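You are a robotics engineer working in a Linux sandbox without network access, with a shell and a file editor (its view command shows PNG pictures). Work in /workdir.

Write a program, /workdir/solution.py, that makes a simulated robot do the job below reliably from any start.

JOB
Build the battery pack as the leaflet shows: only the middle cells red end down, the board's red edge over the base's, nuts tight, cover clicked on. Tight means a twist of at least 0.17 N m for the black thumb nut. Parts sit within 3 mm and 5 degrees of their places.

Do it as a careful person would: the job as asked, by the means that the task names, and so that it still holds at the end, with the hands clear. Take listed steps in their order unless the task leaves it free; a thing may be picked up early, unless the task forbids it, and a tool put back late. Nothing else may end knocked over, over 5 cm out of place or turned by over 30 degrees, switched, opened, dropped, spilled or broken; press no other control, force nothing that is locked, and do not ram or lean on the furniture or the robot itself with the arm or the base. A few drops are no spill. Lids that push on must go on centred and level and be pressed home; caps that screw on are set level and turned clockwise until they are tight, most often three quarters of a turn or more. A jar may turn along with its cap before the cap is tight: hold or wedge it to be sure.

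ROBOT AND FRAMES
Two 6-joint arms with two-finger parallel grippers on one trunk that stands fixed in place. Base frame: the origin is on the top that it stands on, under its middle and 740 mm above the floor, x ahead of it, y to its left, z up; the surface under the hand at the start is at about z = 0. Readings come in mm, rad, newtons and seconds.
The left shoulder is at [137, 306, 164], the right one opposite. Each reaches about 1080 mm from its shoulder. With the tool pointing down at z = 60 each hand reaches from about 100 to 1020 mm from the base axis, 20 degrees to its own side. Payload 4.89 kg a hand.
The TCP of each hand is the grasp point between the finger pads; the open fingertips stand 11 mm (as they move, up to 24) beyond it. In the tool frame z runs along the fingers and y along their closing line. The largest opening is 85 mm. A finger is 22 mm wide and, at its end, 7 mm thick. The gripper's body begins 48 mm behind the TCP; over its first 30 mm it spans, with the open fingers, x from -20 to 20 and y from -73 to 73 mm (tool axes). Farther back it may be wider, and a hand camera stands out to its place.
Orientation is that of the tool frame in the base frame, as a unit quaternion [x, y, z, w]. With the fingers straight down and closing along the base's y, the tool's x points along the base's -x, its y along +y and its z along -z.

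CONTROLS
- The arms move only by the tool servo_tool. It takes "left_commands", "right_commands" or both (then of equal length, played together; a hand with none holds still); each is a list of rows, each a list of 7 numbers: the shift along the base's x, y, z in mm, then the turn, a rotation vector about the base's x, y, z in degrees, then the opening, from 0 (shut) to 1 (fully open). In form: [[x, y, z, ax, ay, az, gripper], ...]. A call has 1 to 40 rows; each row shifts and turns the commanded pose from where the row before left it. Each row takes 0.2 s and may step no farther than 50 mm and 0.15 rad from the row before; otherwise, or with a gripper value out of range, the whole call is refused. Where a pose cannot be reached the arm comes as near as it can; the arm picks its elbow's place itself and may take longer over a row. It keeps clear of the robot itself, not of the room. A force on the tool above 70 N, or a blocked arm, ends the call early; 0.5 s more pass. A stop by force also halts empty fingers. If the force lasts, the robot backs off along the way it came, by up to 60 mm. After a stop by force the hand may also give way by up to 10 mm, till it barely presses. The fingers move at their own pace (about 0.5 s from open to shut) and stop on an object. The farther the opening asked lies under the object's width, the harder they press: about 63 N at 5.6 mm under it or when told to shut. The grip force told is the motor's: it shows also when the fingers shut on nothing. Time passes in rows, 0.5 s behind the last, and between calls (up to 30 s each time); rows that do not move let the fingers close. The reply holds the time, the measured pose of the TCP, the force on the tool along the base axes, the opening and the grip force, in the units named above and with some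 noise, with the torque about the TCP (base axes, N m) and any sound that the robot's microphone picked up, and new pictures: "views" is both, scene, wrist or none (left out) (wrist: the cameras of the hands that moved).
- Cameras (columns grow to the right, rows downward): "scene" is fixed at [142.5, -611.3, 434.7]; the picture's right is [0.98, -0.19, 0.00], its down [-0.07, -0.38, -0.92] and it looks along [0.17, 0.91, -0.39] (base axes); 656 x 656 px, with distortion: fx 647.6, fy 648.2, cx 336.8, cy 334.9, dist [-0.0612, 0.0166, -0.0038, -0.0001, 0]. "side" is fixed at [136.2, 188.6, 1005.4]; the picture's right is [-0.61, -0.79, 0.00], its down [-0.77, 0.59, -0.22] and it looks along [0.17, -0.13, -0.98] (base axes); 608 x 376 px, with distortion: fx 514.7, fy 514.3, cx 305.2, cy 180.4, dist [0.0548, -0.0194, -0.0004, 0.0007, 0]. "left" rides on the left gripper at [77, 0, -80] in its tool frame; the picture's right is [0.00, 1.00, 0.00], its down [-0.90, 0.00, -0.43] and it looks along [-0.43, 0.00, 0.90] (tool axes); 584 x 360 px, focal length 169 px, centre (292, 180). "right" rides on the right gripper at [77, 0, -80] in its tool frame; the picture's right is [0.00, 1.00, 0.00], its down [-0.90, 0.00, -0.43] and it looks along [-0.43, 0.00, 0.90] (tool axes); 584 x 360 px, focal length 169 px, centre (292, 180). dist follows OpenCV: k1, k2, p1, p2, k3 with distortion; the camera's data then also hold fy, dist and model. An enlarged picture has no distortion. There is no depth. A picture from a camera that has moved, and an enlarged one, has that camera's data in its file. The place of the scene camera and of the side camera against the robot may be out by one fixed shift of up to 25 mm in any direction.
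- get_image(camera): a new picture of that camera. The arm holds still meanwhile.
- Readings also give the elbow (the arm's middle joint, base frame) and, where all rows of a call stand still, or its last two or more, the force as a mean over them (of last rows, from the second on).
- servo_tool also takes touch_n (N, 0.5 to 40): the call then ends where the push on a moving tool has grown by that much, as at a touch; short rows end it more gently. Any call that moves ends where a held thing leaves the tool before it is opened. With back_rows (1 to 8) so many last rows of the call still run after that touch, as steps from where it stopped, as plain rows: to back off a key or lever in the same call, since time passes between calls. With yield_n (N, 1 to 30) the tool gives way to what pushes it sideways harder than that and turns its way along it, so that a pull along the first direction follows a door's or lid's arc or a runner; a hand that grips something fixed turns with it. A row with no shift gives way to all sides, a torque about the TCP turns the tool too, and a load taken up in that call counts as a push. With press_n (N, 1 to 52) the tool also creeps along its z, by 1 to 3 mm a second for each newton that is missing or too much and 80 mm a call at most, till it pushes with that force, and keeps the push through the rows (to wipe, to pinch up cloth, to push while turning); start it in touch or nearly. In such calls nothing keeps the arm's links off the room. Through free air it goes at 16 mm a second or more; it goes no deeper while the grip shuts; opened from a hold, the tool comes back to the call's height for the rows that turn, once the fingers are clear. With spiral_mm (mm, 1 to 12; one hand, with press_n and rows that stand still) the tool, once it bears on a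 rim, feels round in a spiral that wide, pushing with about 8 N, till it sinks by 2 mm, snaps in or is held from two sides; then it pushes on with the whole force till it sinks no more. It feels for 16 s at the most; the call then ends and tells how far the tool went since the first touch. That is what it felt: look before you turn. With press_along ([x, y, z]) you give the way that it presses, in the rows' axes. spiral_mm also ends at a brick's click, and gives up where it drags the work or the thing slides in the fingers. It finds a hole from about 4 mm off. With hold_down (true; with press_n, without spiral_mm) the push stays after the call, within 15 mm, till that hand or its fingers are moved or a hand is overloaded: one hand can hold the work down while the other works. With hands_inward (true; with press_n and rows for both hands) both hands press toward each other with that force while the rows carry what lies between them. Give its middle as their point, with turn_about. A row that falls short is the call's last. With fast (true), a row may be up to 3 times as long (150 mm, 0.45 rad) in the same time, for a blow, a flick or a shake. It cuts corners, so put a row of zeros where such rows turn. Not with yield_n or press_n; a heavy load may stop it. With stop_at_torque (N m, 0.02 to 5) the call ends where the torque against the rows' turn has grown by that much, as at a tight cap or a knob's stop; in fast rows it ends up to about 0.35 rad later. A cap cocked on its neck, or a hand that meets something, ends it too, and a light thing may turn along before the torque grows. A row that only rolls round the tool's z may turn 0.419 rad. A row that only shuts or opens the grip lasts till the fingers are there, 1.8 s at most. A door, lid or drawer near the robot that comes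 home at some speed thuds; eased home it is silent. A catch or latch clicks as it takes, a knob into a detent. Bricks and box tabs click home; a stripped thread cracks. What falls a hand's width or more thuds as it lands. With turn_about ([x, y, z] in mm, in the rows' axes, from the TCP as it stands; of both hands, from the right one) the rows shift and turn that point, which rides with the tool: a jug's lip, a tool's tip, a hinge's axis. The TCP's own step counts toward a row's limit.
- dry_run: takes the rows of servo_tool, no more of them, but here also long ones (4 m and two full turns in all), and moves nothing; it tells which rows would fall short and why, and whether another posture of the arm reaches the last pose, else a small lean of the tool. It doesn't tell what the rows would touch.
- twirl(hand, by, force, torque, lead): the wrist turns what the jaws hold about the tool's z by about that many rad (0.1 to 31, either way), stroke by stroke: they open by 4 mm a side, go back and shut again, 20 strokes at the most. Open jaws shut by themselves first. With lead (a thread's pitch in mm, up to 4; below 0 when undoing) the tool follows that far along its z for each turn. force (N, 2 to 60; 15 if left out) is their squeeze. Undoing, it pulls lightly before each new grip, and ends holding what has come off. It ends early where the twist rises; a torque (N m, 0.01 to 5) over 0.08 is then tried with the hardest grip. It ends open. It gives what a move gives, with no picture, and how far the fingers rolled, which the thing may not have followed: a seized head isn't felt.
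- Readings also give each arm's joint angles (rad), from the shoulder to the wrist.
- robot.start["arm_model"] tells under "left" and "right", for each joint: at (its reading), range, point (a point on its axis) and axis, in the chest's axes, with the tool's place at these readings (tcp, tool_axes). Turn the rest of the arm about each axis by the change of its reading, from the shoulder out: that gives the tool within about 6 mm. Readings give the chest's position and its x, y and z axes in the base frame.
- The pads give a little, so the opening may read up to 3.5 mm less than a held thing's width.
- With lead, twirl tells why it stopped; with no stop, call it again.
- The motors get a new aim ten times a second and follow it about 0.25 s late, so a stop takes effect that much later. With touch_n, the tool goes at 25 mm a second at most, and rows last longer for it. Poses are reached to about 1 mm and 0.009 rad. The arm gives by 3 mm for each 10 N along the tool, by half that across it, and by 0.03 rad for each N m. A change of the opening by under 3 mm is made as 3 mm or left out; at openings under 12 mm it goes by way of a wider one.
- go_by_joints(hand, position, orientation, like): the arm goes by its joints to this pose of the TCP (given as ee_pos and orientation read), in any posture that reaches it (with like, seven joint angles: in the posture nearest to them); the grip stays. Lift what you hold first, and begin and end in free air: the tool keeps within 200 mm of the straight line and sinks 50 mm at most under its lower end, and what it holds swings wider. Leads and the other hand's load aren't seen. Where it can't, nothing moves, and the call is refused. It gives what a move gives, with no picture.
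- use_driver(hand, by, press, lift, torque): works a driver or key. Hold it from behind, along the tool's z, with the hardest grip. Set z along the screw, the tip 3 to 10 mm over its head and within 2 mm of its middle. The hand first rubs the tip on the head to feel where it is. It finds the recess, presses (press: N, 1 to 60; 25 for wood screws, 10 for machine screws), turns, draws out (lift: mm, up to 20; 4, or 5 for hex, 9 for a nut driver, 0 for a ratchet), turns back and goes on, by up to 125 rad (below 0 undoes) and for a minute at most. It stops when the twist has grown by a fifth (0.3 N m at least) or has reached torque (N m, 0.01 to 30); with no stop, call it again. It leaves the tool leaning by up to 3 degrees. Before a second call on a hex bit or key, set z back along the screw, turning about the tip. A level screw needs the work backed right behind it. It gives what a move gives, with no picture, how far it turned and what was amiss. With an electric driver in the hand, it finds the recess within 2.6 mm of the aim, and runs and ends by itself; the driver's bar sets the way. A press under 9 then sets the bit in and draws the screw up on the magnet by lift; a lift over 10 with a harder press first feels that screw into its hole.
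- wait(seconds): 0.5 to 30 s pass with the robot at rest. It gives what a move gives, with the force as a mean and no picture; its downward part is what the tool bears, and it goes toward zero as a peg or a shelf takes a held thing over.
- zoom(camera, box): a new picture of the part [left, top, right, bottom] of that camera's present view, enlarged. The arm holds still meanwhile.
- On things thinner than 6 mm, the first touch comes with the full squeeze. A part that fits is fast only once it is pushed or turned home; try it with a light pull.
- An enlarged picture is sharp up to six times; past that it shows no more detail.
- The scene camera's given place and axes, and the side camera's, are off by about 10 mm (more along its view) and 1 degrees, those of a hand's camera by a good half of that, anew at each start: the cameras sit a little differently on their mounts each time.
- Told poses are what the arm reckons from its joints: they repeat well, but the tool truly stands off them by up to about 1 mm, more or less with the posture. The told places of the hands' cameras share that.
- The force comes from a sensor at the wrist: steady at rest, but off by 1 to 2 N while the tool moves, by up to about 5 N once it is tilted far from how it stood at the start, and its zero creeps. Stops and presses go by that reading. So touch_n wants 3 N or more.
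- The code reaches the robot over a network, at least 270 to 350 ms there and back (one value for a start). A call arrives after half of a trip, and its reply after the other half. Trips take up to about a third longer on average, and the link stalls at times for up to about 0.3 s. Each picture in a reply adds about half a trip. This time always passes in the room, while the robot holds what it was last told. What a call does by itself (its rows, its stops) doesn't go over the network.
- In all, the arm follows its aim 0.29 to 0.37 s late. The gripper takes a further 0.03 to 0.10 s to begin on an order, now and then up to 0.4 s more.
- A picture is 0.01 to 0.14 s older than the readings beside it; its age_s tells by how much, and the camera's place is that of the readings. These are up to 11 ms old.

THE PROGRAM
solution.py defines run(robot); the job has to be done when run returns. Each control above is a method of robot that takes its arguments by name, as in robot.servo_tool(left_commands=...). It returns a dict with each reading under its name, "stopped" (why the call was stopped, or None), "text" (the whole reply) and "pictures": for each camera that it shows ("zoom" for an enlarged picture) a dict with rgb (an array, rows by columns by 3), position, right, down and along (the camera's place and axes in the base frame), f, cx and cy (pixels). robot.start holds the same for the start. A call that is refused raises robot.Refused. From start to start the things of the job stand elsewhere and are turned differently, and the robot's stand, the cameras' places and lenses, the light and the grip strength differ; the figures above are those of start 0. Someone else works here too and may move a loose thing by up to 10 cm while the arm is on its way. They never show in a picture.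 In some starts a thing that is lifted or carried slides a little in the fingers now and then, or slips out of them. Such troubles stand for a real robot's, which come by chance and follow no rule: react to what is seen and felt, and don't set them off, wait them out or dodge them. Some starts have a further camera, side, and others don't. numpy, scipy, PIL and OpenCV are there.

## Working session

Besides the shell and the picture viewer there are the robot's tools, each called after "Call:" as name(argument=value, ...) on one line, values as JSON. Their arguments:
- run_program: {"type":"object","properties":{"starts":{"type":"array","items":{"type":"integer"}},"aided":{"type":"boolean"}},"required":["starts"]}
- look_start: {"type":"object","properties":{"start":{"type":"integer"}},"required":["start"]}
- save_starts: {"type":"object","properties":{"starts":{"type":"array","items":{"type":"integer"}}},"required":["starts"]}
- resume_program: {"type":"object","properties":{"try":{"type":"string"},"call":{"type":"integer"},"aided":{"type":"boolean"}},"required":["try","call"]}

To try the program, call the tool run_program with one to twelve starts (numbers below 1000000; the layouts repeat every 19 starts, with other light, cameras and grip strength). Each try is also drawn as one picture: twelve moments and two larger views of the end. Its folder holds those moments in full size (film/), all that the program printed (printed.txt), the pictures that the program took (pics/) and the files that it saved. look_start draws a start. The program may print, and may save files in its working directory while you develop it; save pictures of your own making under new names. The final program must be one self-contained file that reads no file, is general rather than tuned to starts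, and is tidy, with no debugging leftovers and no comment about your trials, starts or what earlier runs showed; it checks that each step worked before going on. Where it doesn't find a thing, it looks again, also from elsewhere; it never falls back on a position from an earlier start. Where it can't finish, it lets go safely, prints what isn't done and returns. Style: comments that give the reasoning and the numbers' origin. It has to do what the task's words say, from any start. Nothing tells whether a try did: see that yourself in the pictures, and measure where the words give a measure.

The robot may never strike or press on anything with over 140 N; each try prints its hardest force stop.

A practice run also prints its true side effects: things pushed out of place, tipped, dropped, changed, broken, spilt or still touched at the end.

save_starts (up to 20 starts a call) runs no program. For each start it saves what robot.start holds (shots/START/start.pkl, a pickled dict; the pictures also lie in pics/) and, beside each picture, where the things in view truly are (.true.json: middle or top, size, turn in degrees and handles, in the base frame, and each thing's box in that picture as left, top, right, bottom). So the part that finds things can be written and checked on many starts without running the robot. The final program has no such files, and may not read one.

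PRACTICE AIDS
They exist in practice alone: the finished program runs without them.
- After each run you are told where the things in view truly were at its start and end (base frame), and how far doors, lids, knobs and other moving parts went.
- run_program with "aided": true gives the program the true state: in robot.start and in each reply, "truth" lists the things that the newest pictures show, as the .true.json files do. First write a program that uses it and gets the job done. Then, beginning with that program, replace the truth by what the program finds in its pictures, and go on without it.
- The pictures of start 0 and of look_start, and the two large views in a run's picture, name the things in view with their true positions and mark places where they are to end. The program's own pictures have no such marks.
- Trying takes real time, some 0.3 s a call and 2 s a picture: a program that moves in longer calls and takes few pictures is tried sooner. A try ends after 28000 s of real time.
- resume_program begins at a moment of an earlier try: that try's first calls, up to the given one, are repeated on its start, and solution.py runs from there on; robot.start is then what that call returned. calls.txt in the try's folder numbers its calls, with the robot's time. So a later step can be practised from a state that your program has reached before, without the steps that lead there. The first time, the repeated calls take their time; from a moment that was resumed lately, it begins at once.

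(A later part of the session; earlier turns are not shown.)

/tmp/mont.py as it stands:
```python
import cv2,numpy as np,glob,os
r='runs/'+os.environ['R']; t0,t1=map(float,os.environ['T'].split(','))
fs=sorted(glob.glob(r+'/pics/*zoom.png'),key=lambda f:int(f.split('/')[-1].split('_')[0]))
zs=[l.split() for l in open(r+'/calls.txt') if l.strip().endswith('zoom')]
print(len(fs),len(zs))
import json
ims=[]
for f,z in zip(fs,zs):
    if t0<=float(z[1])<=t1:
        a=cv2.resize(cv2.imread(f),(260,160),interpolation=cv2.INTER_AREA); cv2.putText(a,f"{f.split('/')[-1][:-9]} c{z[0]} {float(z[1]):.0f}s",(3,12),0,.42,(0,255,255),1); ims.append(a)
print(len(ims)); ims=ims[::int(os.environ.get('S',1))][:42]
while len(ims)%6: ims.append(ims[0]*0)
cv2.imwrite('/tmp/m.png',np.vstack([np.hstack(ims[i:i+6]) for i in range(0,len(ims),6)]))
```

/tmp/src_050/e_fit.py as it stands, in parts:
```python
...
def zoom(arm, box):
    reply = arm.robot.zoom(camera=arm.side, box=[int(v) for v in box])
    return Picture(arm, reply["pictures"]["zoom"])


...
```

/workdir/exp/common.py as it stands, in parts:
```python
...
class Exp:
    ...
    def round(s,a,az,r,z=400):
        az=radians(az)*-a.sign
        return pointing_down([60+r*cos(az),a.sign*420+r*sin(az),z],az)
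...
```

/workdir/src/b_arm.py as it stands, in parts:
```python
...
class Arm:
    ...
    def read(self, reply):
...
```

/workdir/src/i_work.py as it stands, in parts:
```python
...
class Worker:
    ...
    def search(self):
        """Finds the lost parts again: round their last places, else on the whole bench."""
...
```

Call:
resume_program(try="051_start217", call=783)

```text
start 217: the program ran to its end; ended at 1460 s after 16 calls; force stops 0; side effects: pack nut0 is still touched; picture: runs/055_start217/film.png
truly, at the start (base frame, mm): battery pack base middle [205.0, 2.0, 44.0], turned -177.0 degrees; cell holder middle [291.0, 170.0, 9.0], turned -90.0 degrees; cell holder middle [378.0, 113.0, 9.0], turned 98.0 degrees; teal cell middle [270.0, -200.0, 38.0], turned 90.0 degrees; teal cell middle [270.0, -158.0, 38.0], turned 160.0 degrees; teal cell middle [265.0, -290.0, 32.0], turned 160.0 degrees; teal cell middle [334.0, -26.0, 32.0], turned 180.0 degrees; teal cell middle [316.0, -242.0, 38.0], turned 10.0 degrees; teal cell middle [316.0, -200.0, 38.0], turned 80.0 degrees; blue spacer middle [121.0, 139.0, 15.0], turned -143.0 degrees; blue spacer middle [306.0, 52.0, 15.0], turned -99.0 degrees; green contact board middle [426.0, -186.0, 17.0], turned 10.0 degrees; black thumb nut middle [433.0, 15.0, 8.0], turned -111.0 degrees; black thumb nut middle [376.0, -26.0, 8.0], turned 91.0 degrees; yellow blade fuse middle [478.0, -316.0, 3.0], turned 92.0 degrees; purple balance module middle [118.0, -72.0, 7.0], turned 65.0 degrees
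truly, at the end (base frame, mm): battery pack base middle [206.0, 1.0, 45.0], turned -174.0 degrees; cell holder middle [206.0, 2.0, 23.0], turned -174.0 degrees; cell holder middle [206.0, 2.0, 70.0], turned 6.0 degrees; teal cell middle [184.0, -18.0, 47.0], turned 116.0 degrees; teal cell middle [208.0, -15.0, 47.0], turned 125.0 degrees; teal cell middle [181.0, 17.0, 47.0], turned 143.0 degrees; teal cell middle [228.0, 21.0, 46.0], turned -149.0 degrees; teal cell middle [204.0, 19.0, 47.0], turned 40.0 degrees; teal cell middle [232.0, -13.0, 46.0], turned 48.0 degrees; blue spacer middle [160.0, -3.0, 47.0], turned 28.0 degrees; blue spacer middle [253.0, 6.0, 47.0], turned -95.0 degrees; green contact board middle [206.0, 2.0, 86.0], turned -174.0 degrees; black thumb nut middle [253.0, 6.0, 93.0], turned 110.0 degrees; black thumb nut middle [376.0, -26.0, 8.0], turned 91.0 degrees; yellow blade fuse middle [478.0, -316.0, 3.0], turned 92.0 degrees; purple balance module middle [118.0, -72.0, 7.0], turned 65.0 degrees
time_s: 1431.4
right_ee_pos: [253.7, 4.8, 118.2]
right_orientation: [0.992, 0.129, -0.002, 0.005]
right_wrist_force: [1.3, 0.5, 0.9]
right_moment: [-0.09, 0.18, 0.06]
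right_grip_width: 32.0
right_grasp_force: 0.1
right_joint angles: [0.853, 0.07, 0.0, 2.117, 2.178, 1.576, -2.546]
right joints allow a turn about the tool's z of: [5.585, -0.524] | None
[253.7, 5.2, 118.3] [-0.4, -0.7, 8.7] [-0.19, 0.16, 0.08] 23.1 -2.297 None
[253.8, 4.9, 118.2] [0.3, -0.9, 9.2] [-0.16, 0.21, 0.07] 23.1 -2.058 None
[253.7, 4.8, 118.2] [1.0, -0.8, 6.5] [-0.07, 0.38, 0.08] 23.1 -1.812 None
[253.6, 4.6, 118.2] [0.3, -1.8, 9.2] [-0.07, 0.22, 0.07] 23.1 -1.573 None
[253.5, 4.4, 118.2] [1.0, -0.4, 6.7] [-0.16, 0.22, 0.07] 23.1 -1.33 None
[253.3, 4.3, 118.1] [0.6, -1.5, 9.4] [-0.17, 0.22, 0.09] 23.1 -1.086 None
[253.2, 4.6, 118.2] [-0.8, -3.5, 10.0] [-0.15, 0.13, 0.08] 23.1 -0.841 None
[253.0, 4.4, 118.3] [-0.3, -3.0, 7.6] [-0.16, 0.18, 0.07] 23.1 -0.595 None
[253.2, 4.3, 118.2] [-2.6, -3.0, 8.5] [-0.07, 0.15, 0.08] 23.1 -0.354 None
[252.9, 4.3, 118.2] [0.7, -0.7, 7.7] [-0.04, 0.18, 0.08] 23.1 -0.11 None
[252.8, 4.4, 118.2] [-2.2, 1.0, 7.3] [-0.09, 0.18, 0.08] 23.1 0.134 None
[252.8, 4.5, 118.1] [-2.8, 1.8, 7.9] [-0.17, 0.12, 0.07] 23.1 0.38 None
[252.8, 4.7, 118.1] [-2.3, 1.2, 7.6] [-0.12, 0.18, 0.07] 23.1 0.627 None
[252.8, 4.9, 118.1] [-2.4, 0.7, 7.5] [-0.07, 0.15, 0.08] 23.1 0.873 None
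```

```bash
cd /workdir && cat > solution.py <<'E'
def run(robot):
    def show(r): print(r["right_ee_pos"],r["right_wrist_force"],r["right_moment"],r["right_grip_width"],r["right_joint angles"][-1],r["stopped"])
    show(robot.start)
    show(robot.servo_tool(right_commands=[[0,0,0,0,0,0,16/85]]*3,views="none"))
    for i in range(6):
        show(robot.servo_tool(right_commands=[[0,0,0,0,0,-23,16/85]]*2+[[0,0,0,0,0,0,16/85]]*1,press_n=8,views="none",stop_at_torque=0.11))
E
```

```text
(no output)
```

Call:
resume_program(try="051_start217", call=786)

```text
start 217: the program ran to its end; ended at 1451 s after 7 calls; force stops 0; side effects: pack nut0 is still touched; pack board is still touched; picture: runs/056_start217/film.png
truly, at the start (base frame, mm): battery pack base middle [205.0, 2.0, 44.0], turned -177.0 degrees; cell holder middle [291.0, 170.0, 9.0], turned -90.0 degrees; cell holder middle [378.0, 113.0, 9.0], turned 98.0 degrees; teal cell middle [270.0, -200.0, 38.0], turned 90.0 degrees; teal cell middle [270.0, -158.0, 38.0], turned 160.0 degrees; teal cell middle [265.0, -290.0, 32.0], turned 160.0 degrees; teal cell middle [334.0, -26.0, 32.0], turned 180.0 degrees; teal cell middle [316.0, -242.0, 38.0], turned 10.0 degrees; teal cell middle [316.0, -200.0, 38.0], turned 80.0 degrees; blue spacer middle [121.0, 139.0, 15.0], turned -143.0 degrees; blue spacer middle [306.0, 52.0, 15.0], turned -99.0 degrees; green contact board middle [426.0, -186.0, 17.0], turned 10.0 degrees; black thumb nut middle [433.0, 15.0, 8.0], turned -111.0 degrees; black thumb nut middle [376.0, -26.0, 8.0], turned 91.0 degrees; yellow blade fuse middle [478.0, -316.0, 3.0], turned 92.0 degrees; purple balance module middle [118.0, -72.0, 7.0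], turned 65.0 degrees
truly, at the end (base frame, mm): battery pack base middle [205.0, 2.0, 44.0], turned -175.0 degrees; cell holder middle [205.0, 2.0, 23.0], turned -175.0 degrees; cell holder middle [205.0, 2.0, 70.0], turned 5.0 degrees; teal cell middle [182.0, -18.0, 46.0], turned 116.0 degrees; teal cell middle [206.0, -15.0, 46.0], turned 124.0 degrees; teal cell middle [179.0, 17.0, 46.0], turned 143.0 degrees; teal cell middle [227.0, 21.0, 46.0], turned -149.0 degrees; teal cell middle [203.0, 19.0, 46.0], turned 39.0 degrees; teal cell middle [230.0, -14.0, 46.0], turned 45.0 degrees; blue spacer middle [158.0, -2.0, 47.0], turned 27.0 degrees; blue spacer middle [252.0, 6.0, 47.0], turned -96.0 degrees; green contact board middle [205.0, 10.0, 91.0], turned 176.0 degrees; black thumb nut middle [252.0, 6.0, 93.0], turned 9.0 degrees; black thumb nut middle [376.0, -26.0, 8.0], turned 91.0 degrees; yellow blade fuse middle [478.0, -316.0, 3.0], turned 92.0 degrees; purple balance module middle [118.0, -72.0, 7.0], turned 65.0 degrees
[252.7, 5.3, 118.4] [0.8, 1.1, 2.2] [-0.06, 0.32, -0.09] 23.1 -1.325 stopped in row 5 (right hand): the torque grew by the amount asked; the commanded pose is now the measured one
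[252.7, 5.2, 118.4] [1.9, 1.6, 1.2] [-0.04, 0.41, -0.01] 23.1 -1.358 None
[252.6, 5.2, 118.2] [0.1, -0.5, 9.1] [-0.1, 0.21, 0.08] 23.1 -0.553 None
[252.7, 4.8, 118.6] [0.7, 0.6, 2.8] [-0.13, 0.31, -0.06] 23.1 -0.171 stopped in row 3 (right hand): the torque grew by the amount asked; the commanded pose is now the measured one
[252.7, 4.5, 118.5] [0.2, -0.1, 9.0] [-0.2, 0.19, 0.08] 23.1 0.599 None
[252.5, 4.6, 118.4] [0.5, -0.5, 6.5] [-0.11, 0.16, 0.09] 23.1 1.408 None
[252.5, 4.8, 118.8] [2.6, 1.7, 2.6] [0.03, 0.62, -0.12] 23.1 1.892 stopped in row 3 (right hand): the torque grew by the amount asked; the commanded pose is now the measured one
[252.3, 4.8, 118.6] [0.6, -1.0, 9.2] [-0.07, 0.43, 0.09] 23.1 2.66 None
```

```bash
cd /workdir && python - <<'E'
import glob,re
for f in sorted(glob.glob('runs/04[34579]_*/notes.txt')):
    L=open(f).read().split('\n'); out=[]
    for i,l in enumerate(L):
        if ' settled nut' in l:
            j=i+1; s=''; down=None; bits=0
            while j<len(L) and 'CHECKPOINT' not in L[j]:
                w=L[j].split()
                if len(w)>4 and w[3]=='down': down=w[4]
                if len(w)>4 and w[3]=='stroke': s+=w[4][0]; left=w[5]
                if len(w)>4 and w[3]=='bit': bits+=1
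                j+=1
            pz=[re.search(r'at \[(.*?)\]',x)[1].split()[2] for x in L[max(0,i-6):i] if ' sight pack' in x]
            out.append(f"{down} pz{pz[-1] if pz else ''} {s} {left} b{bits}")
    print(f[5:-10],' | '.join(out))
E
grep -n "def fingertip" -A8 src/*.py | cut -d- -f3- | head -12; sed -n '/^def board_shape/,/^def module/p' src/f_parts.py
```

```text
043_start10 5.21 pz0.6 TTTTTTT 0.00 b12 | 5.85 pz0. TTTTTTT 0.00 b19
043_start13 5.07 pz0.4 TTTTTTT 0.00 b10 | 4.98 pz0.5 TTTTTTT 0.00 b12
043_start14 5.40 pz0.1 TTTTTTT 0.00 b10 | 5.84 pz-0.4 TTTTTTT 0.00 b10
043_start15 5.39 pz0.1 TTTTTTT 0.00 b9 | 5.89 pz-0.2 TTTTTTT 0.00 b11
043_start16 5.46 pz0.5 TTTTTTT 0.00 b12 | 5.36 pz0.1 TTTTTTT 0.00 b10
043_start17 5.63 pz0.1 TTTTTT 0.11 b13 | 5.12 pz0.2 TTTTTTT 0.00 b9
043_start18 5.55 pz0.2 TTTTTTT 0.00 b12 | 5.69 pz0. TTTTTTT 0.00 b13
044_start19 5.26 pz0.5 TTTTTTT 0.00 b12 | 5.29 pz0.2 TTTTTTT 0.00 b10
044_start20 5.08 pz0.3 TTTTTTT 0.00 b11 | 5.30 pz0.4 TTTTTTT 0.00 b16
044_start21 5.08 pz0.3 TTTTTTT 0.00 b10 | 4.84 pz0.2 TTTTTTT 0.00 b10
044_start22 5.43 pz0.2 TTTTTTT 0.00 b14 | 5.39 pz-0.1 TTTTTTT 0.00 b10
044_start23 4.90 pz0.5 TTTTTTT 0.00 b11 | 4.44 pz0.4 TTTTTTT 0.00 b10
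044_start24 5.40 pz0.3 TTTTTT 0.18 b14 | 5.35 pz0.2 TTTTTTT 0.00 b11
044_start25 4.98 pz0.2 TTTTTTT 0.00 b10 | 0.95 pz0.6 TTTTTTT 0.00 b11
045_start23 5.23 pz0.5 TTTTTTT 0.00 b10 | 4.78 pz0.5 TTTTTTT 0.00 b11
045_start26 5.46 pz0.5 TTTTTTT 0.00 b11 | 6.41 pz0.1 TTTTTTT 0.00 b11
045_start27 5.41 pz0.3 TTTTTTT 0.00 b9 | 5.88 pz-0.1 TTTTTTT 0.00 b10
045_start28 5.07 pz0.3 TTTTTT 0.06 b13 | 5.28 pz0.1 TTTTTTT 0.00 b13
045_start29 
045_start30 5.62 pz0.5 TTTTTTT 0.00 b10 | 5.42 pz0.3 TTTTTTT 0.00 b11
045_start31 5.81 pz0.2 TTTTTTT 0.00 b9 | 5.66 pz0.3 TTTTTTT 0.00 b9
047_start0 5.19 pz0.4 TTTTTTT 0.00 b10 | 5.12 pz0.2 TTTTTTT 0.00 b11
047_start32 3.96 pz0.3 TTTTTTT 0.00 b10 | 7.53 pz0.3 TTTTTTT 0.00 b13
047_start33 5.32 pz0.1 TTTTTT 0.22 b14 | 6.11 pz-0.1 TTTTTTT 0.00 b11
047_start34 5.25 pz0.3 TTTTTTT 0.00 b15 | 5.59 pz-0.1 TTTTTTT 0.00 b11
047_start35 5.16 pz0.5 TTTTTT 0.09 b11 | 4.87 pz0.6 TTTTTTT 0.00 b11
047_start36 5.88 pz-0.3 TTTTTTT 0.00 b11 | 5.50 pz-0. TTTTTTT 0.00 b10
047_start37 5.27 pz0.4 TTTTTTT 0.00 b10 | 5.13 pz0.2 TTTTTTT 0.00 b10
049_start100 5.70 pz0.8 TTTTTTT 0.00 b11 | 7.28 pz0.9 TTTTTTT 0.00 b12
049_start101 5.18 pz0.2 TTTTTTT 0.00 b15 | 4.81 pz0.3 TTTTTTT 0.00 b10
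049_start102 5.37 pz0.5 TTTTTTT 0.00 b10 | 5.55 pz-0. TTTTTTT 0.00 b10
049_start103 5.22 pz0.3 TTTTTTT 0.00 b11 | 5.87 pz-0.1 TTTTTTT 0.00 b10
049_start104 5.26 pz0.6 TTTTTTT 0.00 b11 | 4.96 pz0.5 TTTTTTT 0.00 b10
049_start105 5.08 pz0.7 TTTTTTT 0.00 b10 | 5.45 pz0.5 TTTTTTT 0.00 b13
049_start106 5.84 pz-0.1 TTTTTTT 0.00 b14 | 5.57 pz0.3 TTTTTT 0.17 b14
049_start107 5.35 pz0.4 TTTTTTT 0.00 b10 | 5.11 pz0.4 TTTTTTT 0.00 b11
src/d_zhand.py:5:def fingertip(opening):
    """How far the fingertips stand beyond the TCP. They swing on links of 57 mm, which
    gives the stated 11 mm when open and about 24 mm when nearly shut."""
    return (57.15 ** 2 - (opening / 2 - 5) ** 2) ** 0.5 - 32.5


def link(a, b, half_width, half_thickness):
    """A box between two (y, z) points of the tool frame."""
    a, b = np.r_[0, a], np.r_[0, b]
def board_shape():
    shape = Shape(2.5).box((-58, 58), (-29, 29), (0, 1.6), "green")
    shape.patch((53, 58), (-27.2, 27.2), (1.7, 1.7), Z, "red")
    for x in STUDS:
        shape.disc(3.3, x, 0, 1.6, None).disc(3.3, x, 0, 0, None, -1)
    for x in (-24, 0, 24):
        shape.patch((x - 5.1, x + 5.1), (-24.1, 24.1), (-0.2, -0.2), -Z, None)
    for x, y in itertools.product((-24, 0, 24), (-22, 22)):
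        shape.disc(3, x, y, 1.7, None).patch((x + 8, x + 14), (y - 1.6, y + 1.6), (1.7, 1.7), Z, None)
    shape.box((-27, -5), (-11, 11), (1.6, 13), "white").box((5, 27), (-11, 11), (1.6, 13), "black")
    shape.uncolour(block((-27, 27), (-11, 11), (1.6, 1.6)), 0.1)      # the sockets' undersides
    for y in MODULE_PINS:
        shape.disc(1.3, -16, y, 13, None)
    for y in FUSE_BLADES:
        shape.patch((14.15, 17.85), (y - 4, y + 4), (13, 13), Z, None)
    return shape


def nut_shape():
    shape = Shape(1.5, is_round=True).cylinder(6, (0, 7), "black", rims=(-1,)).cylinder(12.5, (7, 16), "black")
    return shape.disc(2.8, 0, 0, 16, None).disc(2.8, 0, 0, 0, None, -1)


MODULE_PINS, FUSE_BLADES, PIN_LENGTH = (6, -1.5, -6), (-4.7, 4.7), 7


def module_shape():
```

```bash
cd /workdir && python - <<'E'
import glob,re,numpy as np
o=[];last=[]
for f in sorted(glob.glob('runs/04[34579]_*/notes.txt')):
    L=open(f).read().split('\n')
    t=[float(l.split()[-1]) for l in L if ' on top ' in l]
    if any('BUILT' in l for l in L) or len(t)>=3: o.append(t[-1])
    for a,b in zip(L,L[1:]):
        if ' stroke ' in a and ' stroke ' not in b: last.append(a.split(' stroke ')[1])
print(np.round(sorted(o),1)); print('\n'.join(last[:6]))
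print(np.round(sorted(float(re.search(r'\[(.*?)\]',l)[1].split()[2]) for l in last),1))
print(np.round(sorted(float(l.split(']')[1].split()[0]) for l in last),1))
E
```

```text
[0.1 0.3 0.3 0.3 0.3 0.4 0.4 0.4 0.4 0.4 0.5 0.5 0.5 0.6 0.6 0.6 0.6 0.7
 0.7 0.7 0.8 0.8 0.8 0.9 0.9 0.9 0.9 1.  1.  1.  1.1]
True 0.00 [-0.5   0.4  -0.72] 23.30 [-1.7  2.9  8. ] [-0.22  0.08  0.04]
True 0.00 [-0.5  -1.1  -0.82] 23.30 [-3.1 -2.1  8.8] [-0.07 -0.08  0.04]
True 0.00 [-0.1  -0.1  -0.32] 23.30 [-0.3 -2.4  8.2] [-0.04  0.08  0.03]
True 0.00 [ 1.5   0.7  -0.32] 23.30 [4.1 0.3 7. ] [-0.06 -0.15  0.02]
True 0.00 [ 0.3   0.3  -0.42] 23.20 [ 1.3 -1.2  7.5] [-0.05  0.06  0.04]
True 0.00 [-0.4  -0.2  -0.42] 23.20 [-2.5 -2.2  8.3] [-0.17 -0.06  0.04]
[-0.9 -0.9 -0.9 -0.9 -0.9 -0.8 -0.8 -0.8 -0.8 -0.8 -0.8 -0.7 -0.7 -0.7
 -0.7 -0.7 -0.7 -0.7 -0.7 -0.7 -0.6 -0.6 -0.6 -0.6 -0.5 -0.5 -0.5 -0.4
 -0.4 -0.4 -0.4 -0.4 -0.4 -0.4 -0.4 -0.4 -0.4 -0.4 -0.4 -0.3 -0.3 -0.3
 -0.3 -0.3 -0.2 -0.2 -0.2 -0.2 -0.2 -0.2 -0.2 -0.2 -0.1 -0.1 -0.1 -0.1
 -0.1 -0.1 -0.1 -0.  -0.  -0.  -0.   0.1  0.1  0.1  0.1  0.2  0.2  0.3]
[23.  23.  23.1 23.1 23.1 23.1 23.1 23.1 23.1 23.1 23.1 23.1 23.1 23.1
 23.1 23.1 23.1 23.1 23.1 23.1 23.2 23.2 23.2 23.2 23.2 23.2 23.2 23.2
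 23.2 23.2 23.2 23.2 23.2 23.2 23.2 23.2 23.2 23.2 23.2 23.2 23.2 23.2
 23.2 23.2 23.2 23.2 23.2 23.2 23.2 23.2 23.3 23.3 23.3 23.3 23.3 23.3
 23.3 23.3 23.3 23.3 23.3 23.3 23.3 23.3 23.9 24.  24.  24.3 24.4 24.5]
```

```bash
cd /workdir && R=051_start217 T=1180,1400 python - < /tmp/mont.py
```

```text
206 206
23
```

View /tmp/m.png

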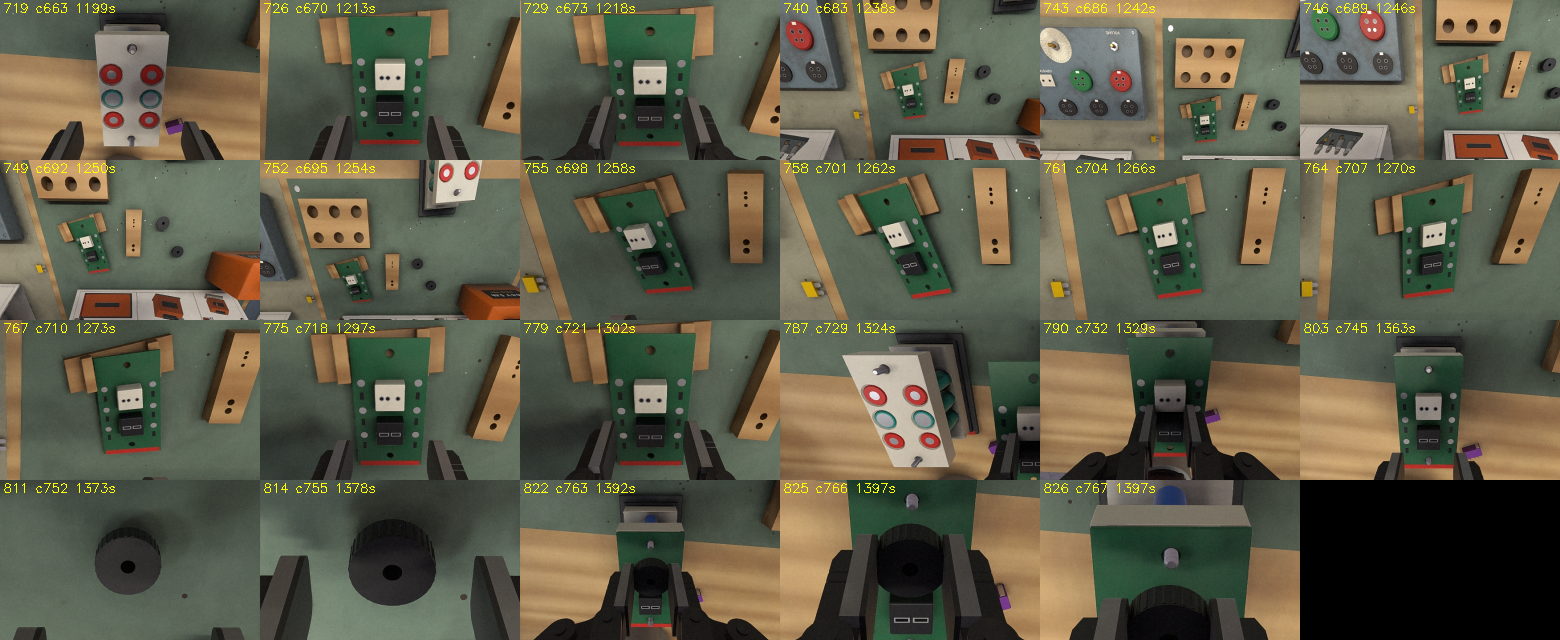

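```bash
cd /workdir && cat > solution.py <<'E'
import numpy as np
from scipy.spatial.transform import Rotation as R
def run(robot):
    def show(r,t=''): 
        print(t,r["right_ee_pos"],r["right_wrist_force"],r["right_moment"],r["right_grip_width"],R.from_quat(r["right_orientation"]).as_matrix()[:,1].round(2),(r["stopped"] or '')[:30]); return r
    def go(rows,w,**k): return robot.servo_tool(right_commands=[[*map(float,x),w/85] for x in rows]+[[0,0,0,0,0,0,w/85]]*3,views="none",**k)
    show(robot.start)
    robot.zoom(camera="right",box=[200,180,384,340])
    go([],32); r=show(go([[0,0,25,0,0,0]],32))
    robot.zoom(camera="right",box=[180,150,404,340])
    y=R.from_quat(r["right_orientation"]).as_matrix()[:,1]; a=np.degrees(np.arctan2(y[1],y[0])); d=(5-a+90)%180-90
    r=show(go([[0,0,0,0,0,d/8]]*8,32))
    r=show(go([[0,0,-3,0,0,0]]*7,32,touch_n=4))
    for i in range(16):
        r=show(go([[0,0,-0.5,0,0,0]],32))
        if r["right_wrist_force"][2]>7: break
    robot.zoom(camera="right",box=[200,180,384,340])
    go([[0,0,25,0,0,0]],32)
E
```

```text
(no output)
```

Call:
resume_program(try="051_start217", call=786)

```text
start 217: the program ran to its end; ended at 1477 s after 21 calls; force stops 0; side effects: none; picture: runs/057_start217/film.png
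truly, at the start (base frame, mm): battery pack base middle [205.0, 2.0, 44.0], turned -177.0 degrees; cell holder middle [291.0, 170.0, 9.0], turned -90.0 degrees; cell holder middle [378.0, 113.0, 9.0], turned 98.0 degrees; teal cell middle [270.0, -200.0, 38.0], turned 90.0 degrees; teal cell middle [270.0, -158.0, 38.0], turned 160.0 degrees; teal cell middle [265.0, -290.0, 32.0], turned 160.0 degrees; teal cell middle [334.0, -26.0, 32.0], turned 180.0 degrees; teal cell middle [316.0, -242.0, 38.0], turned 10.0 degrees; teal cell middle [316.0, -200.0, 38.0], turned 80.0 degrees; blue spacer middle [121.0, 139.0, 15.0], turned -143.0 degrees; blue spacer middle [306.0, 52.0, 15.0], turned -99.0 degrees; green contact board middle [426.0, -186.0, 17.0], turned 10.0 degrees; black thumb nut middle [433.0, 15.0, 8.0], turned -111.0 degrees; black thumb nut middle [376.0, -26.0, 8.0], turned 91.0 degrees; yellow blade fuse middle [478.0, -316.0, 3.0], turned 92.0 degrees; purple balance module middle [118.0, -72.0, 7.0], turned 65.0 degrees
truly, at the end (base frame, mm): battery pack base middle [205.0, 2.0, 44.0], turned -175.0 degrees; cell holder middle [205.0, 2.0, 23.0], turned -175.0 degrees; cell holder middle [205.0, 2.0, 70.0], turned 5.0 degrees; teal cell middle [183.0, -18.0, 46.0], turned 116.0 degrees; teal cell middle [206.0, -15.0, 46.0], turned 124.0 degrees; teal cell middle [230.0, -13.0, 46.0], turned 46.0 degrees; blue spacer middle [158.0, -2.0, 47.0], turned 28.0 degrees; blue spacer middle [252.0, 6.0, 47.0], turned -95.0 degrees; green contact board middle [205.0, 7.0, 91.0], turned 178.0 degrees; black thumb nut middle [252.0, 6.0, 93.0], turned -122.0 degrees; black thumb nut middle [376.0, -26.0, 8.0], turned 91.0 degrees; yellow blade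 fuse middle [478.0, -316.0, 3.0], turned 92.0 degrees; purple balance module middle [118.0, -72.0, 7.0], turned 65.0 degrees; orange pack cover middle [468.0, 167.0, 66.0], turned -90.0 degrees; fuse block middle [398.0, -87.0, 7.0], turned -90.0 degrees; cell block middle [293.0, -200.0, 12.0], turned -90.0 degrees
 [252.7, 5.3, 118.4] [0.8, 1.1, 2.2] [-0.06, 0.32, -0.09] 23.1 [-0.82 -0.57  0.01] stopped in row 5 (right hand):
 [252.9, 4.8, 143.0] [1.5, 0.5, 0.2] [-0.09, 0.21, 0.04] 32.0 [-0.8 -0.6  0. ] 
 [252.8, 4.9, 143.2] [1.1, 0.6, 0.8] [-0.1, 0.16, 0.05] 32.0 [-1.   -0.09  0.  ] 
 [252.7, 4.9, 122.8] [1.2, 0.7, 1.4] [-0.12, 0.16, 0.06] 32.0 [-1.   -0.09  0.  ] 
 [252.5, 4.8, 121.7] [1.1, 0.8, 1.1] [-0.13, 0.14, 0.06] 32.0 [-1.   -0.09  0.  ] 
 [252.5, 4.8, 121.7] [1.1, 0.6, 1.1] [-0.1, 0.14, 0.05] 32.0 [-1.   -0.09  0.  ] 
 [252.7, 4.9, 120.8] [0.6, 0.4, 1.4] [-0.08, 0.08, 0.06] 32.0 [-1.   -0.09  0.  ] 
 [252.7, 4.9, 120.8] [1.0, 0.8, 1.2] [-0.13, 0.13, 0.06] 32.0 [-1.   -0.09  0.  ] 
 [252.8, 4.7, 119.7] [0.7, 0.6, 1.4] [-0.1, 0.1, 0.07] 32.0 [-1.   -0.09  0.  ] 
 [252.8, 4.7, 119.7] [1.5, 0.6, 1.6] [-0.1, 0.21, 0.07] 32.0 [-1.   -0.09  0.  ] 
 [252.9, 4.8, 119.2] [1.3, 0.9, 2.9] [-0.14, 0.18, 0.06] 32.0 [-1.   -0.09  0.  ] 
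 [252.8, 4.8, 119.2] [1.4, 0.7, 2.7] [-0.11, 0.2, 0.06] 32.0 [-1.   -0.09  0.  ] 
 [253.0, 4.9, 119.0] [1.4, 0.5, 4.2] [-0.12, 0.24, 0.06] 32.0 [-1.   -0.09  0.  ] 
 [253.1, 5.0, 119.0] [1.3, 0.2, 6.5] [-0.15, 0.3, 0.09] 32.3 [-1.   -0.09  0.  ] 
 [253.1, 5.1, 119.0] [1.2, 0.1, 6.5] [-0.13, 0.29, 0.09] 32.3 [-1.   -0.09  0.  ] 
 [253.1, 5.1, 119.0] [1.2, 0.5, 6.4] [-0.18, 0.26, 0.09] 32.3 [-1.   -0.09  0.  ] 
 [253.3, 5.3, 118.9] [1.1, -0.4, 8.8] [-0.12, 0.32, 0.11] 32.3 [-1.   -0.09  0.01]
```

```bash
cd /workdir && python - <<'E'
import cv2,numpy as np,glob
fs=sorted(glob.glob('runs/057_start217/pics/*zoom.png'))+['runs/051_start217/pics/1034_zoom.png','runs/051_start217/pics/1226_zoom.png']+sorted(glob.glob('runs/055_start217/pics/*scene.png'))[-1:]
print(fs)
ims=[cv2.resize(cv2.imread(f),(520,320)) for f in fs[-6:]]
cv2.imwrite('/tmp/m.png',np.vstack([np.hstack(ims[:3]),np.hstack(ims[3:])]))
E
```

```text
['runs/057_start217/pics/848_zoom.png', 'runs/057_start217/pics/851_zoom.png', 'runs/057_start217/pics/867_zoom.png', 'runs/051_start217/pics/1034_zoom.png', 'runs/051_start217/pics/1226_zoom.png', 'runs/055_start217/pics/845_scene.png']
```

View /tmp/m.png

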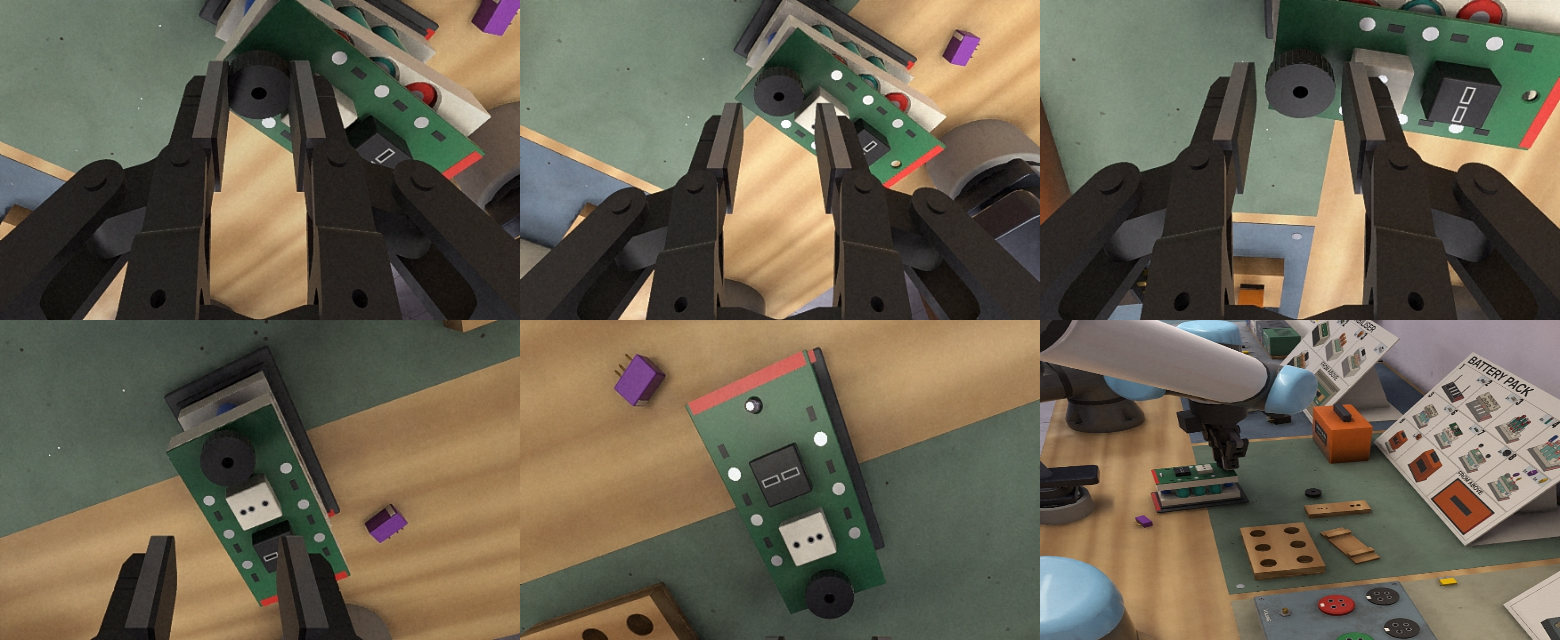

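```bash
cd /workdir && python - <<'E'
import cv2,numpy as np,glob
a=cv2.imread('runs/055_start217/pics/845_scene.png'); h,w=a.shape[:2]; a=a[int(h*.38):int(h*.66),int(w*.16):int(w*.48)]
b=cv2.imread(glob.glob('runs/055_start217/pics/*right.png')[-1])[170:340,160:424]
ims=[a,b]+[cv2.imread(f'runs/051_start217/pics/{i}_zoom.png') for i in (803,822)]
ims=[cv2.resize(i,(700,440),interpolation=cv2.INTER_CUBIC) for i in ims]
cv2.imwrite('/tmp/m.png',np.vstack([np.hstack(ims[:2]),np.hstack(ims[2:])]))
E
sed -n 730,746p runs/051_start217/calls.txt | tr '\n' ';'
```

```text
730 1326.1 s dry_run;731 1328.8 s servo_tool;732 1329.3 s zoom;733 1333.5 s servo_tool;734 1335.2 s servo_tool;735 1337.0 s servo_tool;736 1338.7 s servo_tool;737 1340.4 s servo_tool;738 1342.2 s servo_tool;739 1343.9 s servo_tool;740 1346.6 s servo_tool;741 1355.8 s servo_tool;742 1357.8 s servo_tool;743 1359.5 s servo_tool;744 1362.1 s servo_tool;745 1362.6 s zoom;746 1366.5 s dry_run;
```

View /tmp/m.png

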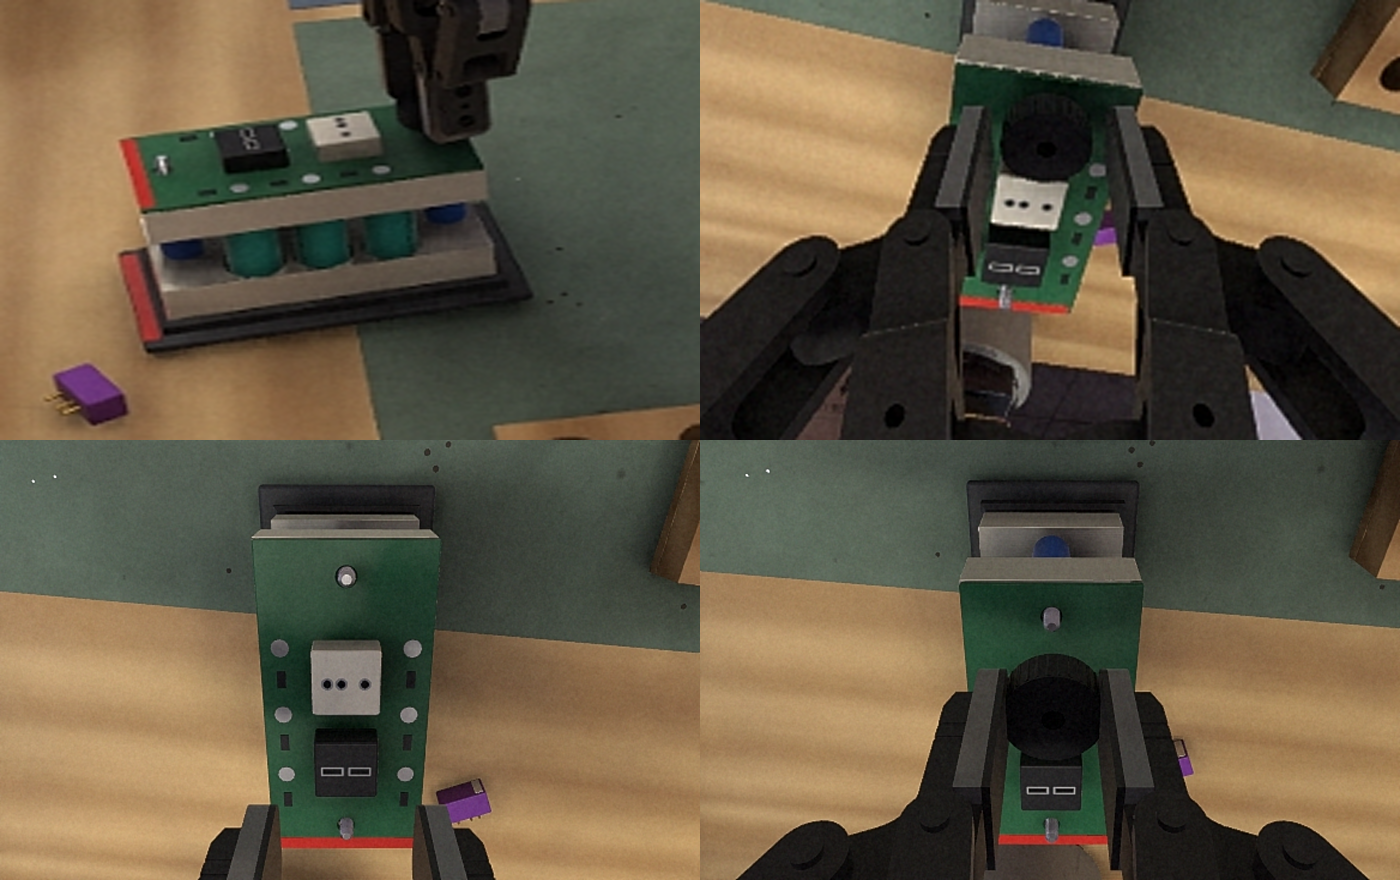

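Call:
resume_program(try="051_start217", call=783)

```text
start 217: the program ran to its end; ended at 1475 s after 24 calls; force stops 0; side effects: none; picture: runs/058_start217/film.png
truly, at the start (base frame, mm): battery pack base middle [205.0, 2.0, 44.0], turned -177.0 degrees; cell holder middle [291.0, 170.0, 9.0], turned -90.0 degrees; cell holder middle [378.0, 113.0, 9.0], turned 98.0 degrees; teal cell middle [270.0, -200.0, 38.0], turned 90.0 degrees; teal cell middle [270.0, -158.0, 38.0], turned 160.0 degrees; teal cell middle [265.0, -290.0, 32.0], turned 160.0 degrees; teal cell middle [334.0, -26.0, 32.0], turned 180.0 degrees; teal cell middle [316.0, -242.0, 38.0], turned 10.0 degrees; teal cell middle [316.0, -200.0, 38.0], turned 80.0 degrees; blue spacer middle [121.0, 139.0, 15.0], turned -143.0 degrees; blue spacer middle [306.0, 52.0, 15.0], turned -99.0 degrees; green contact board middle [426.0, -186.0, 17.0], turned 10.0 degrees; black thumb nut middle [433.0, 15.0, 8.0], turned -111.0 degrees; black thumb nut middle [376.0, -26.0, 8.0], turned 91.0 degrees; yellow blade fuse middle [478.0, -316.0, 3.0], turned 92.0 degrees; purple balance module middle [118.0, -72.0, 7.0], turned 65.0 degrees
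truly, at the end (base frame, mm): battery pack base middle [205.0, 1.0, 44.0], turned -175.0 degrees; cell holder middle [205.0, 2.0, 23.0], turned -175.0 degrees; cell holder middle [205.0, 2.0, 70.0], turned 5.0 degrees; teal cell middle [183.0, -17.0, 46.0], turned 116.0 degrees; teal cell middle [206.0, -15.0, 46.0], turned 124.0 degrees; teal cell middle [180.0, 17.0, 46.0], turned 143.0 degrees; teal cell middle [227.0, 21.0, 46.0], turned -149.0 degrees; teal cell middle [203.0, 19.0, 46.0], turned 39.0 degrees; teal cell middle [231.0, -13.0, 46.0], turned 47.0 degrees; blue spacer middle [158.0, -2.0, 47.0], turned 28.0 degrees; blue spacer middle [252.0, 6.0, 47.0], turned -96.0 degrees; green contact board middle [205.0, 1.0, 86.0], turned -175.0 degrees; black thumb nut middle [252.0, 6.0, 93.0], turned -54.0 degrees; black thumb nut middle [376.0, -26.0, 8.0], turned 91.0 degrees; yellow blade fuse middle [478.0, -316.0, 3.0], turned 92.0 degrees; purple balance module middle [118.0, -72.0, 7.0], turned 65.0 degrees
 [253.7, 4.8, 118.2] [1.3, 0.5, 0.9] [-0.09, 0.18, 0.06] 32.0 [ 0.26 -0.97  0.01] 
 [253.8, 4.8, 143.2] [1.0, 0.3, 0.8] [-0.06, 0.15, 0.04] 32.0 [ 0.25 -0.97  0.01] 
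 [253.2, 5.4, 143.0] [1.7, 0.3, 0.8] [-0.06, 0.24, 0.04] 32.0 [ 0.7  -0.71  0.01] 
 [253.1, 5.5, 122.7] [1.1, 0.9, 1.4] [-0.14, 0.15, 0.06] 32.0 [ 0.7  -0.71  0.01] 
 [253.1, 5.4, 121.7] [1.3, 0.6, 1.0] [-0.1, 0.17, 0.06] 32.0 [ 0.7  -0.71  0.01] 
 [253.1, 5.4, 121.8] [1.4, 0.7, 1.6] [-0.11, 0.19, 0.06] 32.0 [ 0.7  -0.71  0.01] 
 [253.0, 5.4, 120.6] [1.6, 0.5, 1.4] [-0.09, 0.22, 0.06] 32.0 [ 0.7  -0.71  0.01] 
 [253.0, 5.4, 120.6] [1.2, 0.7, 1.6] [-0.12, 0.16, 0.06] 32.0 [ 0.7  -0.71  0.01] 
 [252.9, 5.4, 119.5] [1.1, 1.1, 1.4] [-0.17, 0.16, 0.06] 32.0 [ 0.7  -0.71  0.01] 
 [252.9, 5.4, 119.5] [1.1, 0.9, 1.7] [-0.14, 0.15, 0.06] 32.0 [ 0.7  -0.71  0.01] 
 [253.3, 5.3, 118.5] [1.2, 0.4, 1.8] [-0.07, 0.17, 0.06] 32.0 [ 0.7  -0.71  0.01] 
 [253.3, 5.3, 118.5] [1.1, 1.1, 1.5] [-0.16, 0.16, 0.06] 32.0 [ 0.7  -0.71  0.01] 
 [253.1, 5.3, 117.5] [1.3, 0.4, 1.6] [-0.07, 0.18, 0.06] 32.0 [ 0.7  -0.71  0.01] 
 [253.1, 5.3, 117.5] [1.2, 0.6, 1.6] [-0.11, 0.17, 0.06] 32.0 [ 0.7  -0.71  0.01] 
 [253.1, 5.5, 116.5] [1.2, 0.7, 1.6] [-0.12, 0.18, 0.06] 32.0 [ 0.7  -0.71  0.01] 
 [253.1, 5.5, 116.5] [1.6, 0.7, 1.2] [-0.12, 0.23, 0.05] 32.0 [ 0.7  -0.71  0.01] 
 [253.2, 5.5, 116.1] [1.7, 1.2, 3.1] [-0.14, 0.25, 0.06] 32.3 [ 0.7  -0.71  0.01] 
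 [253.2, 5.5, 116.1] [1.5, 0.9, 3.7] [-0.1, 0.23, 0.05] 32.3 [ 0.7  -0.71  0.01] 
 [253.2, 5.6, 116.0] [1.6, 0.7, 4.3] [-0.09, 0.29, 0.05] 32.3 [ 0.7  -0.71  0.01] 
 [253.3, 5.4, 115.7] [1.2, 0.1, 6.3] [-0.09, 0.31, 0.07] 32.3 [ 0.7  -0.71  0.01]
```

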